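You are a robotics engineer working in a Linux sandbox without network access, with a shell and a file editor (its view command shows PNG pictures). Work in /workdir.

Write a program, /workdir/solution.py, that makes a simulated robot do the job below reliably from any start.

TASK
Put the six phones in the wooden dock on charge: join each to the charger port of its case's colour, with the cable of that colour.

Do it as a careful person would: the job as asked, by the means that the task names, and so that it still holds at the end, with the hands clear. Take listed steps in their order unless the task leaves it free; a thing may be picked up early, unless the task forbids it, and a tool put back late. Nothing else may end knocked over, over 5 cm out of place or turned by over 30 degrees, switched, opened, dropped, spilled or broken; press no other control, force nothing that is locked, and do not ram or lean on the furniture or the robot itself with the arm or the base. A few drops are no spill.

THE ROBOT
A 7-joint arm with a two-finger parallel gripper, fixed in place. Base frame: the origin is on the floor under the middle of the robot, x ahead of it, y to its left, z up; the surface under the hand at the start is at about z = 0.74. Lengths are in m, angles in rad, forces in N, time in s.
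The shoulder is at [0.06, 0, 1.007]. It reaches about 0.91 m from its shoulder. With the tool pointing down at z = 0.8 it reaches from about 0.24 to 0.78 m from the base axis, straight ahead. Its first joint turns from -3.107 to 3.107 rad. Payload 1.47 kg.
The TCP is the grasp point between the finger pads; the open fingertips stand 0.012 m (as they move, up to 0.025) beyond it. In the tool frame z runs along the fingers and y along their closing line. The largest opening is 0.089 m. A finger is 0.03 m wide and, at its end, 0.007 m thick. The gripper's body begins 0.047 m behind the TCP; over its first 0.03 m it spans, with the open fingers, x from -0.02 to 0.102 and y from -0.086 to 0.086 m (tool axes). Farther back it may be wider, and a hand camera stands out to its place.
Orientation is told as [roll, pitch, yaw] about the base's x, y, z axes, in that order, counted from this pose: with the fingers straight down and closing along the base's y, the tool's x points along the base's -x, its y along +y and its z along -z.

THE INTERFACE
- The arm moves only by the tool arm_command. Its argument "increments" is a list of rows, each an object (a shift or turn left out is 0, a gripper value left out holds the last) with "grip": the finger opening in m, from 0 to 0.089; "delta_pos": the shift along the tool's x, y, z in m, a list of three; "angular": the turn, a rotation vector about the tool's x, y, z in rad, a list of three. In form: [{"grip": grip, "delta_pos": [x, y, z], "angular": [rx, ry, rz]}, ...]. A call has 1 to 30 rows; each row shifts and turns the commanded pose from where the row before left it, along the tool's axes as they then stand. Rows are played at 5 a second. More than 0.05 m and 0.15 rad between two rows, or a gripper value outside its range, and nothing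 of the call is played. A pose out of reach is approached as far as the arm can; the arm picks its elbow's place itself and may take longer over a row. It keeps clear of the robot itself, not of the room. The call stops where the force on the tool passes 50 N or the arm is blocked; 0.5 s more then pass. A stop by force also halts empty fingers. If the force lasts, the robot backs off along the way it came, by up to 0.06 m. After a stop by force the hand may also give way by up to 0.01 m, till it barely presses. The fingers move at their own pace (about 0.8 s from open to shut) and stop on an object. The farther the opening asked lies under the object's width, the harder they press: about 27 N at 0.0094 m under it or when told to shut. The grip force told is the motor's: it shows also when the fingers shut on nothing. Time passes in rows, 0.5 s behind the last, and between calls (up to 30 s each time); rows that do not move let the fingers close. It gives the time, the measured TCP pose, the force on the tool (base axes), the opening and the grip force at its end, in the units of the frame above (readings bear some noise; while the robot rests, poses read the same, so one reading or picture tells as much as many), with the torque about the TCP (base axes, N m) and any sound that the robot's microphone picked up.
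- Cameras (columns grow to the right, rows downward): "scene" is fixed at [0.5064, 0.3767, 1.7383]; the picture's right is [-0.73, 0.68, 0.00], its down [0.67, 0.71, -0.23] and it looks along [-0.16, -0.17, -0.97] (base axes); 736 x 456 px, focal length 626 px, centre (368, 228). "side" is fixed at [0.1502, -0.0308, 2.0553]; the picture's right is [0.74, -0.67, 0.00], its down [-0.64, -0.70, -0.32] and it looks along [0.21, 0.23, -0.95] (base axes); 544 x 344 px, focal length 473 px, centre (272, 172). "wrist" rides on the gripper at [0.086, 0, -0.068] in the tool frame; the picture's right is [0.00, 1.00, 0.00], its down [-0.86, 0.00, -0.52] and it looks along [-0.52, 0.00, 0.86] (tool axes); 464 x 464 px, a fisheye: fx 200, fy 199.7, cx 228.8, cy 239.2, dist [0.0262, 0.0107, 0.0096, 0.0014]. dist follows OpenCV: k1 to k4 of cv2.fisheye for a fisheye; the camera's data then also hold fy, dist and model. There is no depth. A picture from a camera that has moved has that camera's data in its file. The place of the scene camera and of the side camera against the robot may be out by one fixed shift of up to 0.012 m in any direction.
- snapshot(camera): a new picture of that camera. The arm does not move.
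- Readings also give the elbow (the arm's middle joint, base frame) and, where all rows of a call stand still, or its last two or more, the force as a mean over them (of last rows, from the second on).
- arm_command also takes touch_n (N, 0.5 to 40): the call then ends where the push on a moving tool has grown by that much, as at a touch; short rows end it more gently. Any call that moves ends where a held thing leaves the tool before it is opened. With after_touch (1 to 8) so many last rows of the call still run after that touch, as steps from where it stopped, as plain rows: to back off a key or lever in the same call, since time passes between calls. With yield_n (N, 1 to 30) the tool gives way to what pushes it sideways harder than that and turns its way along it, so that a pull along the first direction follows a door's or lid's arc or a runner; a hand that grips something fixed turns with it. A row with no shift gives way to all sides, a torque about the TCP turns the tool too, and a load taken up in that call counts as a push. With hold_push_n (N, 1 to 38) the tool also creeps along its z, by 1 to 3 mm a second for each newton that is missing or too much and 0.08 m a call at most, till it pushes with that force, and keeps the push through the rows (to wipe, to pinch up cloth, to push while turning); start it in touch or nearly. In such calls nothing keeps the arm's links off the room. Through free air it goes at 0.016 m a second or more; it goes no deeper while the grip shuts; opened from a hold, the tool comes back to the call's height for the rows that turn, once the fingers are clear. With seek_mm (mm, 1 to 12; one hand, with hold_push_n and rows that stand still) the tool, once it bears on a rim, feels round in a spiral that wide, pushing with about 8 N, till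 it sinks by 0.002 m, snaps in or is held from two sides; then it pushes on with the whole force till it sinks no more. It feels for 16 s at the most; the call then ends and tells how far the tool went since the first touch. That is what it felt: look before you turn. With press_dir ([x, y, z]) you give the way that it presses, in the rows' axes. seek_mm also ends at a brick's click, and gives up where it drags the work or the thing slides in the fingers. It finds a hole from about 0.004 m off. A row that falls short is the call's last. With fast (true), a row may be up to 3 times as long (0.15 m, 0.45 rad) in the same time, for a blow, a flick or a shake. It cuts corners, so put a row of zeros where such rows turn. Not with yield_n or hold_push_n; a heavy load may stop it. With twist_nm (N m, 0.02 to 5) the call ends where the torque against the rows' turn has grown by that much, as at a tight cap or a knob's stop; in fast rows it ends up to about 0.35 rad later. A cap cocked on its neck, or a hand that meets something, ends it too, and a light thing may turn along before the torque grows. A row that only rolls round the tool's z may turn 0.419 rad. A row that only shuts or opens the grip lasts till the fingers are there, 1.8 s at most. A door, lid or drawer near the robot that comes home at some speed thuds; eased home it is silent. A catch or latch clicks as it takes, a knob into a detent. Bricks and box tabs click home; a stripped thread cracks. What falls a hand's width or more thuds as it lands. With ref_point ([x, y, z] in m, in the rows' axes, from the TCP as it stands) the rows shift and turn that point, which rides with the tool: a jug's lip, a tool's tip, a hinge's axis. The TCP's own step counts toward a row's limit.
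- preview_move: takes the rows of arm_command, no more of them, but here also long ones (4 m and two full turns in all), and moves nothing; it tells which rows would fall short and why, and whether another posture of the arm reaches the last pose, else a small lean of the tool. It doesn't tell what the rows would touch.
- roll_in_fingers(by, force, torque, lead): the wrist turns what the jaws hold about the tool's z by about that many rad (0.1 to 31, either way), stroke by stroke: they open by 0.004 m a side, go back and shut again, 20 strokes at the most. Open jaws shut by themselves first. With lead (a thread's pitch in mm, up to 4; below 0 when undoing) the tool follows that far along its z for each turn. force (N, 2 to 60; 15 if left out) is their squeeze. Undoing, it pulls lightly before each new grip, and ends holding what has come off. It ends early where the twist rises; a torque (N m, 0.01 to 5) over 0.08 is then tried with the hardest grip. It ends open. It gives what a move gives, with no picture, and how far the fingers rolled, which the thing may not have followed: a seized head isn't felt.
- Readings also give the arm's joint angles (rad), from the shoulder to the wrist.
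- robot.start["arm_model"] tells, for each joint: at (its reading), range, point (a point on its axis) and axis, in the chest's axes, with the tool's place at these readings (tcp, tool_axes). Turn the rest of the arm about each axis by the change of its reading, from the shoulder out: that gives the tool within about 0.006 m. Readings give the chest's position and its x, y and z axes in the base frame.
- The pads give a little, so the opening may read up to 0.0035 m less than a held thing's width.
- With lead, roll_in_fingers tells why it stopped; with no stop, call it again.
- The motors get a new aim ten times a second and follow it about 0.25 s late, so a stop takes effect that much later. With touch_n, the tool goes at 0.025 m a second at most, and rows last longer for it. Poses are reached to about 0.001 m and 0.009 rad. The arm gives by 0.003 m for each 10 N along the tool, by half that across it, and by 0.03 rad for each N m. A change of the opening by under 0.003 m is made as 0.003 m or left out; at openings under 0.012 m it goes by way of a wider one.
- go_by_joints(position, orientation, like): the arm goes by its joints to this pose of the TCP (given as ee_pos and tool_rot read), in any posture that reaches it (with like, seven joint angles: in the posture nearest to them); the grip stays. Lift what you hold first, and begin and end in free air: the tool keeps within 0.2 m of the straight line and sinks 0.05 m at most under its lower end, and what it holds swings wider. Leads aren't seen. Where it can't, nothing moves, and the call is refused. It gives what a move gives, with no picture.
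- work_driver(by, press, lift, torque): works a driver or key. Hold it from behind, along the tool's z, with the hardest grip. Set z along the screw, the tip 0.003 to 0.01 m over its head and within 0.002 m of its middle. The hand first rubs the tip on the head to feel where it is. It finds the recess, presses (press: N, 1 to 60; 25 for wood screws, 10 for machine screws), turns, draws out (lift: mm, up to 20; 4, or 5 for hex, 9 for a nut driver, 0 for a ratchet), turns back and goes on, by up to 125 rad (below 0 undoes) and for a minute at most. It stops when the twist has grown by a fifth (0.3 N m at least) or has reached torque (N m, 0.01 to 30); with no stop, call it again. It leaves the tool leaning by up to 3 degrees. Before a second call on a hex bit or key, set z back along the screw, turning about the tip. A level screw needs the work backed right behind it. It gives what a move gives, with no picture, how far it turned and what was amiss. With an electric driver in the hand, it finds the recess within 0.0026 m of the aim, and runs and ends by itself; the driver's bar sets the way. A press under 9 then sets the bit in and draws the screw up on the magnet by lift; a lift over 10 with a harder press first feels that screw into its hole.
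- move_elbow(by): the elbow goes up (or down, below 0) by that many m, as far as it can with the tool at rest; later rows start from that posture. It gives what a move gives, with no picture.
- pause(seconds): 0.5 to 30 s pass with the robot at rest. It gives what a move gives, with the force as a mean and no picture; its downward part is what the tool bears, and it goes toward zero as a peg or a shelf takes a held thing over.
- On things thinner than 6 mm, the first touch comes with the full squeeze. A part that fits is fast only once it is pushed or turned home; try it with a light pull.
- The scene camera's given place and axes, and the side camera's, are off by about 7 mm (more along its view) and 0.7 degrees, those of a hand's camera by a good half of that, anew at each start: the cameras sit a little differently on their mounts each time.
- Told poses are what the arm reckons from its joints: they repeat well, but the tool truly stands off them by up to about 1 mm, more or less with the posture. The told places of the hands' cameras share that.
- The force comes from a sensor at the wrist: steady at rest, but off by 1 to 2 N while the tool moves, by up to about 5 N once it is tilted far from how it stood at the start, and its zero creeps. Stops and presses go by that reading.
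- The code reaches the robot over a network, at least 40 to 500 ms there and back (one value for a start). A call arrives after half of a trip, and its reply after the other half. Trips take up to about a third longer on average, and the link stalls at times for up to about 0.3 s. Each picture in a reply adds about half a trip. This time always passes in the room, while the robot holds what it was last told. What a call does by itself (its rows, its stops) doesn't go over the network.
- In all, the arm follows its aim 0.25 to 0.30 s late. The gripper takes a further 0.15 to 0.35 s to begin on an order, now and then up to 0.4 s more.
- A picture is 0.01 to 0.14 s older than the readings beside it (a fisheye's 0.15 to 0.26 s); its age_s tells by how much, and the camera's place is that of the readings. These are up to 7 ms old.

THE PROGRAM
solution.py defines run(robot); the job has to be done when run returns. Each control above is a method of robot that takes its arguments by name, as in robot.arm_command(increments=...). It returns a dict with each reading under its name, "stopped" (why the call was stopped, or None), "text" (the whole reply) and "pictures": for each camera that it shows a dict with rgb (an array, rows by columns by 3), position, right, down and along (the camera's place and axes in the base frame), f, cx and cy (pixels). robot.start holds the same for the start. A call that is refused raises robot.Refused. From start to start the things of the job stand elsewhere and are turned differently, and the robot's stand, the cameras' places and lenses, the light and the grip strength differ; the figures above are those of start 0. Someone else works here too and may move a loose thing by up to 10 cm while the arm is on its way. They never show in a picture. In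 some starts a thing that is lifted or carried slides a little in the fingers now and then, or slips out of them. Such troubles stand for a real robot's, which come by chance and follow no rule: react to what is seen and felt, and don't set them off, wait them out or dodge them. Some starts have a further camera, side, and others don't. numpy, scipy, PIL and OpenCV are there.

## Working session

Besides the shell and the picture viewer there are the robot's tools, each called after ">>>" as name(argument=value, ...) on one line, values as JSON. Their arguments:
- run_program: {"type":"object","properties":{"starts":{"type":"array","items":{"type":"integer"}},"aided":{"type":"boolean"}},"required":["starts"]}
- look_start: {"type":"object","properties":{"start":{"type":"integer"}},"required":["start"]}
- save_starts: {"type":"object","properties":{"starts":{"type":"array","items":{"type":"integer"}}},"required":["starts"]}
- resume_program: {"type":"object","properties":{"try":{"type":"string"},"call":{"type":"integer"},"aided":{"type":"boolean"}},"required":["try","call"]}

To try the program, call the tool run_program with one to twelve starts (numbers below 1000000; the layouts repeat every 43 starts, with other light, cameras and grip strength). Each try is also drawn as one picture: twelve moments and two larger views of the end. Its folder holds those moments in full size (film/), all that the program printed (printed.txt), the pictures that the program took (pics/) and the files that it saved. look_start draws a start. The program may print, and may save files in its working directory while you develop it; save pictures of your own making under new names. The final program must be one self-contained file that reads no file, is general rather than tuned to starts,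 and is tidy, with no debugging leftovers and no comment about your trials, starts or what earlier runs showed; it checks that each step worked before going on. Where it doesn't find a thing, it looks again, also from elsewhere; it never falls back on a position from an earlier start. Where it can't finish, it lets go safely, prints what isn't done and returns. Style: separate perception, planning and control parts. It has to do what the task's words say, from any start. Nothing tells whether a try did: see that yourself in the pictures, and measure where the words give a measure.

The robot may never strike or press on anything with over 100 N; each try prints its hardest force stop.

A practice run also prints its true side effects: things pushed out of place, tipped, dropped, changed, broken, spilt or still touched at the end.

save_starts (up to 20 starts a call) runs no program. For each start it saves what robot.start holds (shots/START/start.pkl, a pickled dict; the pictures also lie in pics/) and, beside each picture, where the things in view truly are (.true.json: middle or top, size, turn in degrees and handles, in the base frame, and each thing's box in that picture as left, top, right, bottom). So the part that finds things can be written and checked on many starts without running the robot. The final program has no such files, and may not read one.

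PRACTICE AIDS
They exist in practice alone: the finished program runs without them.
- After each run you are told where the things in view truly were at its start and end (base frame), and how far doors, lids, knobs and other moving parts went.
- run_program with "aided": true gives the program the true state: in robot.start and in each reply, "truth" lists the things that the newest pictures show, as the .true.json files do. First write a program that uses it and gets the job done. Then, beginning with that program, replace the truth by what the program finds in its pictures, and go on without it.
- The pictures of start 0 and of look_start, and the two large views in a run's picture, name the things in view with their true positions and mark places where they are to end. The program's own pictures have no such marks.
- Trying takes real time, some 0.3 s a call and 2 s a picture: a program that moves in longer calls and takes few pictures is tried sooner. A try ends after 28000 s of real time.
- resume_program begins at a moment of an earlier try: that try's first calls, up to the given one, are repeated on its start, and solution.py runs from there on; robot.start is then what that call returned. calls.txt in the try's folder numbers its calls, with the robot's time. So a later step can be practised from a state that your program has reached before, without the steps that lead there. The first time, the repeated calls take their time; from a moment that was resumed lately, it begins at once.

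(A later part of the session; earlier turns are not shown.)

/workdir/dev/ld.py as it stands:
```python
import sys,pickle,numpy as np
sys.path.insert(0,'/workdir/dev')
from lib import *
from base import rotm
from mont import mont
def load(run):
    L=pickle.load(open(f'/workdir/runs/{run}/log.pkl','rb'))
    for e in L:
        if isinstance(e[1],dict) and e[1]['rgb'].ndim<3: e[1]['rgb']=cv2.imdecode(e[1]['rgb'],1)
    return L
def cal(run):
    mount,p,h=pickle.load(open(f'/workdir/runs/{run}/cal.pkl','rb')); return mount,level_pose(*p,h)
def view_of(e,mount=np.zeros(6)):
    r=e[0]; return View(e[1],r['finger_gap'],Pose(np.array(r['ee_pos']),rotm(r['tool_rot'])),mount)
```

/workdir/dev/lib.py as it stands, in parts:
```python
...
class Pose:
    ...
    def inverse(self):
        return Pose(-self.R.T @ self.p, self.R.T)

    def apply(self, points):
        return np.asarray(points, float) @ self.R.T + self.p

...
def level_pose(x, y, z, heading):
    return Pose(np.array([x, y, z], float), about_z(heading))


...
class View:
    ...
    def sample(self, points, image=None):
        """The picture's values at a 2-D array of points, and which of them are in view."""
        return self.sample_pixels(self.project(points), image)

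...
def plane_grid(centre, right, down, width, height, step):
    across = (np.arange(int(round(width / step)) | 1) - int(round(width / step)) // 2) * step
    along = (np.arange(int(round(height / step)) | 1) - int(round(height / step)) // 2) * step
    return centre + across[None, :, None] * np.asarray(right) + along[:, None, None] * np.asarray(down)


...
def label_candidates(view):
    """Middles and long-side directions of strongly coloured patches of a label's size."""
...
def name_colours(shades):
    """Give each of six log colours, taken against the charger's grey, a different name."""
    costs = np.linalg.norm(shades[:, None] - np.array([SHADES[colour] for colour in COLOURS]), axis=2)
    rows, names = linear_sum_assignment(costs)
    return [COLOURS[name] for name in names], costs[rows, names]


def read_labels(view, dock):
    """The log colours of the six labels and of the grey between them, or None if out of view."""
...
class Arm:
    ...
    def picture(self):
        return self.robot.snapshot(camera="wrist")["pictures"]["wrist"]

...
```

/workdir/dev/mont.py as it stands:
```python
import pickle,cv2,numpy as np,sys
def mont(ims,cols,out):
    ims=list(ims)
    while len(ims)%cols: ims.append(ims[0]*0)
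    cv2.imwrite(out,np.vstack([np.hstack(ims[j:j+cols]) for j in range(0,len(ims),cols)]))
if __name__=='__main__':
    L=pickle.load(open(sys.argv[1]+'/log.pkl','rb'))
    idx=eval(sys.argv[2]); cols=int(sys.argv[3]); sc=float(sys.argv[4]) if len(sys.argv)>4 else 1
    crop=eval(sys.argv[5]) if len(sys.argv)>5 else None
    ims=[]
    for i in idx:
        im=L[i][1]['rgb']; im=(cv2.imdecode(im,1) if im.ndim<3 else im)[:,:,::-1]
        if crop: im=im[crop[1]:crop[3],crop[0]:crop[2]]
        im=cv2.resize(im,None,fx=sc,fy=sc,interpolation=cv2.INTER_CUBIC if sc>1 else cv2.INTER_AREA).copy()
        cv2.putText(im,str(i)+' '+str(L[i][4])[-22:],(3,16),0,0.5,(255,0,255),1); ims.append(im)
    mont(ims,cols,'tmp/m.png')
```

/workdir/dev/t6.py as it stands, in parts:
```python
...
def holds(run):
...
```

```bash
cd /workdir; grep 'dock cost' runs/01[2-6]*/log.txt | awk -F: '{printf "%s %s; ", substr($1,6,12), substr($2,11,5)}'; cat > dev/t8.py <<'EOF'
from ld import *
import lib
L=load('016_start9')
ims=[]
for i in (0,1,3,11):
    v=view_of(L[i]); ims.append(v.picture['rgb'])
    c=label_candidates(v); print(i,len(c),np.round(c,3).tolist())
    d=level_pose(0.579,0.171,0.74,0)
    r=read_labels(v,d)
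    if r: print((r[0]-r[1]).round(2),r[1].round(2),name_colours(r[0]-r[1]))
cv2.imwrite('/workdir/tmp/a.png',cv2.cvtColor(np.vstack([np.hstack(ims[:2]),np.hstack(ims[2:])]),cv2.COLOR_RGB2BGR))
EOF
cd dev; python3 t8.py
```

```text
013_start7/l 0.384; 013_start7/l 0.311; 015_start10/ 0.260; 015_start10/ 0.502; 015_start3/l 0.144; 015_start3/l 0.415; 015_start5/l 0.500; 015_start5/l 0.254; 016_start1/l 0.371; 016_start1/l 0.381; 016_start4/l 0.263; 016_start4/l 0.423; 016_start5/l 0.500; 016_start5/l 0.393; 016_start6/l 0.343; 016_start6/l 0.284; 016_start8/l 0.206; 016_start8/l 0.444; 016_start9/l 0.686; 016_start9/l 0.6; 016_start9/l 0.504; 016_start9/l 0.6; 016_start9/l 0.691; 016_start9/l 0.6; 016_start9/l 0.636; 016_start9/l 0.6; 016_start9/l 0.698; 016_start9/l 0.6; 016_start9/l 0.416; 016_start9/l 0.6; 0 23 [[0.498, 0.222], [0.478, 0.186], [0.588, 0.173], [0.589, 0.082], [0.494, 0.024], [0.588, -0.01], [0.486, -0.016], [0.589, -0.101], [0.76, -0.115], [0.556, -0.334], [0.535, -0.369], [0.586, 0.52], [0.498, 0.221], [0.588, 0.172], [0.621, 0.107], [0.588, 0.081], [0.494, 0.025], [0.588, -0.01], [0.487, -0.015], [0.588, -0.101], [0.506, -0.231], [0.554, -0.335], [0.535, -0.37]]
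[[ 0.61 -0.83 -1.  ]
 [ 0.91  0.7  -0.76]
 [-0.6   0.32 -0.48]
 [-1.09 -0.44  0.25]
 [ 0.65  0.6   0.52]
 [-1.34 -1.4  -1.45]] [4.31 4.41 4.48] (['red', 'yellow', 'green', 'blue', 'white', 'black'], array([0.20648427, 0.15277144, 0.07810769, 0.50461461, 0.33883717,
       1.04217089]))
1 27 [[0.299, 0.25], [0.501, 0.209], [0.589, 0.178], [0.479, 0.175], [0.687, 0.083], [0.588, 0.086], [0.495, 0.013], [0.588, -0.006], [0.489, -0.027], [0.588, -0.098], [0.76, -0.204], [0.405, -0.225], [0.557, -0.344], [0.537, -0.379], [0.546, -0.499], [0.504, 0.21], [0.589, 0.178], [0.63, 0.083], [0.589, 0.085], [0.496, 0.014], [0.588, -0.006], [0.489, -0.027], [0.587, -0.097], [0.512, -0.202], [0.506, -0.239], [0.557, -0.344], [0.537, -0.378]]
[[ 0.52 -0.92 -1.03]
 [ 0.87  0.64 -0.87]
 [-0.67  0.25 -0.52]
 [-0.95 -0.32  0.38]
 [ 0.72  0.69  0.62]
 [-1.37 -1.46 -1.49]] [4.2  4.3  4.37] (['red', 'yellow', 'green', 'blue', 'white', 'black'], array([0.09087253, 0.11013662, 0.16018631, 0.30154737, 0.18833932,
       1.11207627]))
3 26 [[0.301, 0.25], [0.501, 0.21], [0.59, 0.178], [0.48, 0.175], [0.589, 0.086], [0.496, 0.013], [0.589, -0.007], [0.49, -0.027], [0.589, -0.098], [0.456, -0.192], [0.76, -0.202], [0.758, -0.301], [0.556, -0.344], [0.537, -0.378], [0.547, -0.496], [0.484, -0.584], [0.59, 0.178], [0.59, 0.086], [0.497, 0.012], [0.589, -0.006], [0.489, -0.028], [0.589, -0.098], [0.619, -0.169], [0.511, -0.202], [0.556, -0.344], [0.537, -0.378]]
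[[ 0.52 -0.94 -1.04]
 [ 0.88  0.65 -0.84]
 [-0.66  0.24 -0.53]
 [-0.97 -0.32  0.38]
 [ 0.74  0.7   0.64]
 [-1.36 -1.47 -1.48]] [4.18 4.28 4.34] (['red', 'yellow', 'green', 'blue', 'white', 'black'], array([0.07378718, 0.10251371, 0.16933113, 0.31441402, 0.16548262,
       1.10391727]))
11 25 [[0.501, 0.211], [0.48, 0.176], [0.589, 0.177], [0.59, 0.085], [0.495, 0.015], [0.589, -0.006], [0.759, -0.009], [0.491, -0.026], [0.588, -0.097], [0.759, -0.204], [0.412, -0.226], [0.555, -0.341], [0.538, -0.377], [0.547, -0.496], [0.462, -0.548], [0.589, 0.177], [0.589, 0.085], [0.497, 0.014], [0.588, -0.007], [0.49, -0.026], [0.589, -0.098], [0.511, -0.199], [0.508, -0.239], [0.557, -0.342], [0.538, -0.377]]
[[ 0.57 -0.92 -1.03]
 [ 0.89  0.66 -0.89]
 [-0.63  0.28 -0.51]
 [-1.   -0.37  0.34]
 [ 0.68  0.63  0.55]
 [-1.36 -1.43 -1.54]] [4.13 4.25 4.32] (['red', 'yellow', 'green', 'blue', 'white', 'black'], array([0.12572012, 0.14329432, 0.125633  , 0.36737154, 0.28777579,
       1.1250491 ]))
```

View /workdir/tmp/a.png

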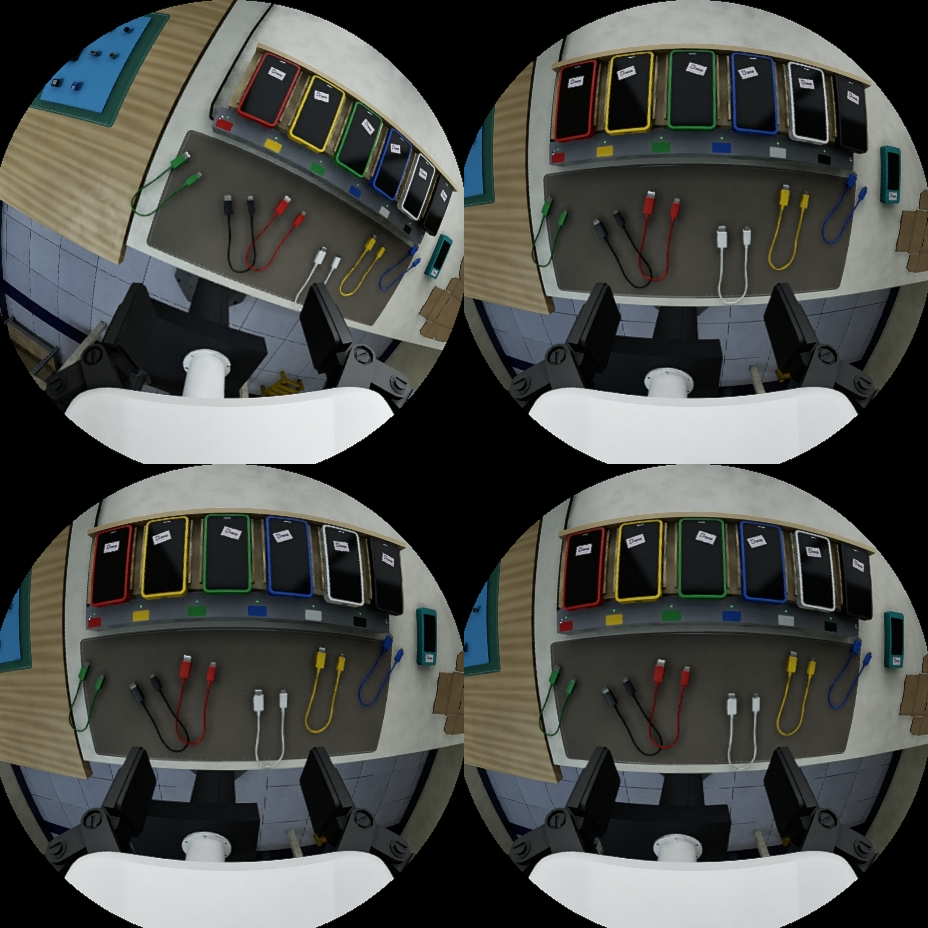

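```bash
cd /workdir; cat dev/t6.py dev/t1.py dev/mont.py
```

```text
from ld import *
import re
def holds(run):
    L=load(run); mount,dock=cal(run); out=[]
    log=open(f'../runs/{run}/log.txt').read().split('\n'); seq=[]
    for l in log:
        m=re.match(r'plug (\w+) (\w+)',l)
        if m: col,shape=m[1],{'wide':WIDE,'narrow':NARROW}[m[2]]
        m=re.match(r'grip \[(.*?)\] \[(.*?)\]',l)
        if m: g=hand_pose(*np.array(m[1].split(),float)/1000,0,-float(m[2].split()[1])); seq=[]
        m=re.match(r'#\d+ pic(\d+) (.*)',l)
        if m:
            seq.append(int(m[1]))
            if 'push_home' in m[2]: out.append((col,shape,g,[(k,view_of(L[k],mount),[t for t in L[k][2] or [] if t['name']==f'{col} {shape.name} plug']) for k in seq[1:]]))
    return out
if __name__=='__main__':
  ims=[]
  for col,s,g,vs in holds('015_start5')+holds('015_start10')[:4]:
    row=[]
    for k,v,t in vs:
        P=v.hand@g.inverse()
        rgb,_=v.sample(P.apply(plane_grid(np.array([0.003,0,s.height/2]),[0,-1,0],[-1,0,0],0.02,0.06,0.00025)))
        im=(np.clip(rgb/255,0,1)**0.7*255).astype('uint8')[:,:,::-1].copy()
        for x in (s.length/2,-s.length/2): r=int(120-(x-0.003)/0.00025); im[r,:10]=(0,0,255)
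        cv2.putText(im,str(k),(0,12),0,0.4,(255,0,255)); row.append(im)
    ims.append(np.hstack(row[-3:]+[row[0][:,:6]*0]))
  mont(ims,5,'../tmp/m.png')
from ld import *
np.set_printoptions(linewidth=200,precision=1,suppress=True)
run=sys.argv[1]; L=load(run); mount,dock=cal(run)
def tr(e,name):
    for t in e[2] or []:
        if t['name']==name: return t
for i,e in enumerate(L):
    if not any(w in e[4] for w in ('take','push_home','carry')): continue
    if e[0]['finger_gap']>0.018: continue
    hand=Pose(np.array(e[0]['ee_pos']),rotm(e[0]['tool_rot']))
    ts=[t for t in e[2] if 'plug' in t['name']]
    t=min(ts,key=lambda t:np.linalg.norm(np.array(t['centre'])-hand.p))
    if np.linalg.norm(np.array(t['centre'])-hand.p)>0.04: continue
    o=tr(e,t['name'].replace('wide','X').replace('narrow','wide').replace('X','narrow'))
    print(i,e[4][-16:],t['name'],hand.inverse().apply(t['centre'])*1000,'yaw %.0f'%np.degrees(wrap(np.radians(t['yaw']+90)-hand.heading)),{k:v for k,v in t.items() if k not in('name','centre','box','size','yaw')},
          o and (dock.inverse().apply(o['centre'])*1000,round(np.degrees(wrap(np.radians(o['yaw']+90)-dock.heading))),o.get('tilt')))
import pickle,cv2,numpy as np,sys
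def mont(ims,cols,out):
    ims=list(ims)
    while len(ims)%cols: ims.append(ims[0]*0)
    cv2.imwrite(out,np.vstack([np.hstack(ims[j:j+cols]) for j in range(0,len(ims),cols)]))
if __name__=='__main__':
    L=pickle.load(open(sys.argv[1]+'/log.pkl','rb'))
    idx=eval(sys.argv[2]); cols=int(sys.argv[3]); sc=float(sys.argv[4]) if len(sys.argv)>4 else 1
    crop=eval(sys.argv[5]) if len(sys.argv)>5 else None
    ims=[]
    for i in idx:
        im=L[i][1]['rgb']; im=(cv2.imdecode(im,1) if im.ndim<3 else im)[:,:,::-1]
        if crop: im=im[crop[1]:crop[3],crop[0]:crop[2]]
        im=cv2.resize(im,None,fx=sc,fy=sc,interpolation=cv2.INTER_CUBIC if sc>1 else cv2.INTER_AREA).copy()
        cv2.putText(im,str(i)+' '+str(L[i][4])[-22:],(3,16),0,0.5,(255,0,255),1); ims.append(im)
    mont(ims,cols,'tmp/m.png')
```

```bash
cd /workdir; cat > dev/t9.py <<'EOF'
from t6 import *
ims=[]
H=holds('013_start7')+holds('015_start5')+holds('015_start3')
for col,s,g,vs in H[:36]:
    row=[]
    for k,v,t in (vs[0],vs[-1]):
        P=v.hand@g.inverse()
        rgb,_=v.sample(P.apply(plane_grid(np.array([0.005,0,s.height/2]),[0,-1,0],[-1,0,0],0.018,0.056,0.00025)))
        im=(np.clip(rgb/255,0,1)**0.7*255).astype('uint8')[:,:,::-1].copy()
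        for x in (s.length/2,-s.length/2): r=int(112-(x-0.005)/0.00025); im[r,:10]=(0,0,255)
        if t: q=P.inverse().apply(t[0]['centre'])*1000; cv2.putText(im,'%.0f %.0f %d'%(q[0],q[2],t[0]['tilt']),(0,220),0,0.4,(0,255,255))
        cv2.putText(im,str(k),(0,12),0,0.4,(255,0,255)); row.append(im)
    ims.append(np.hstack(row+[row[0][:,:6]*0]))
mont(ims,9,'../tmp/m.png')
EOF
cd dev; python3 t9.py
```

```text
Traceback (most recent call last):
  File "/workdir/dev/t9.py", line 3, in <module>
    H=holds('013_start7')+holds('015_start5')+holds('015_start3')
      ~~~~~^^^^^^^^^^^^^^
  File "/workdir/dev/t6.py", line 14, in holds
    if 'push_home' in m[2]: out.append((col,shape,g,[(k,view_of(L[k],mount),[t for t in L[k][2] or [] if t['name']==f'{col} {shape.name} plug']) for k in seq[1:]]))
                                                  ^
UnboundLocalError: cannot access local variable 'g' where it is not associated with a value
```

View /workdir/tmp/m.png

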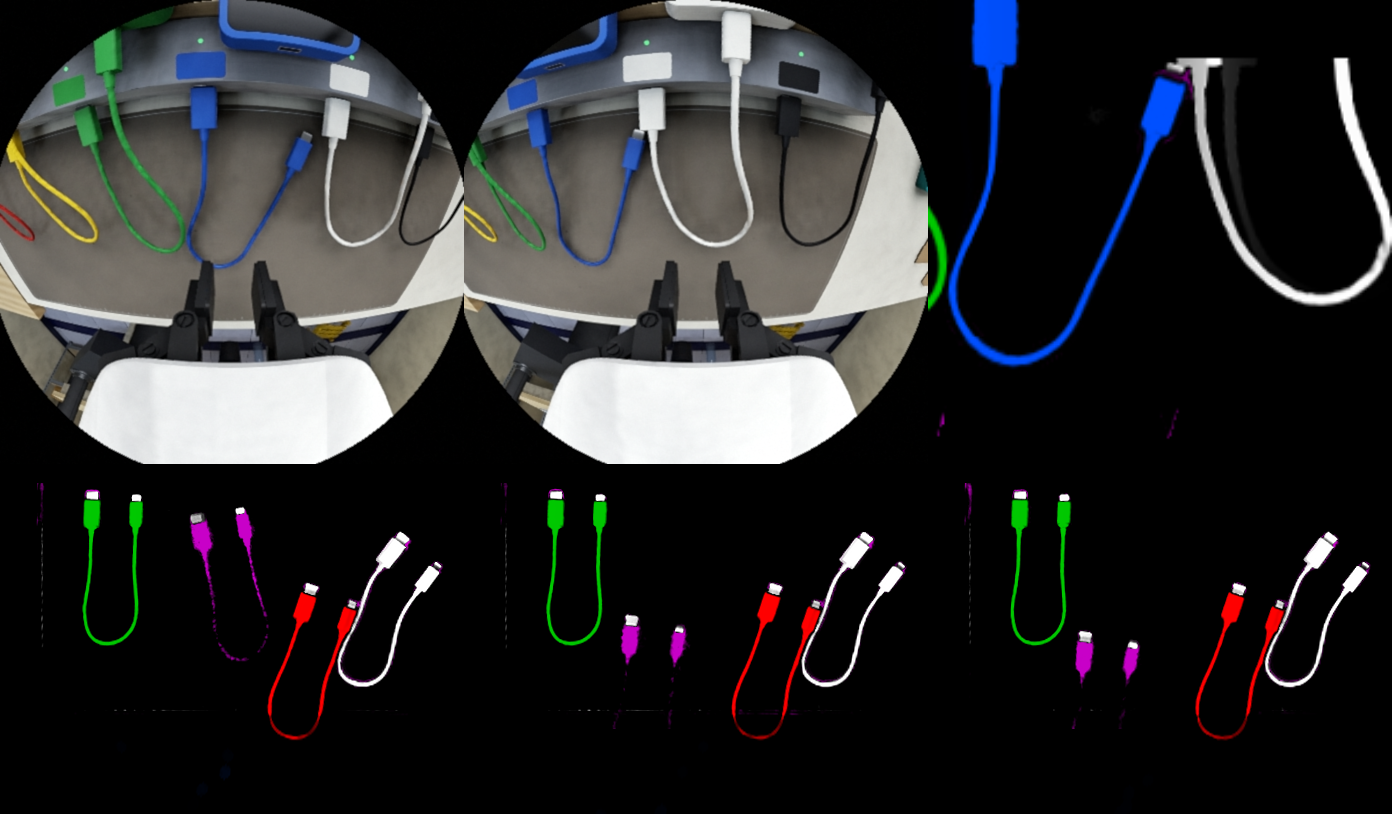

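```bash
cd /workdir; sed -i "s/if m: col,shape=m\[1\],{'wide':WIDE,'narrow':NARROW}\[m\[2\]\]/if m: col,shape=m[1],{'wide':WIDE,'narrow':NARROW}[m[2]]; g=grip_on(shape,level_pose(0,0,0,0),0.0); seq=[]/" dev/t6.py; cd dev; python3 t9.py
```

```text
(no output)
```

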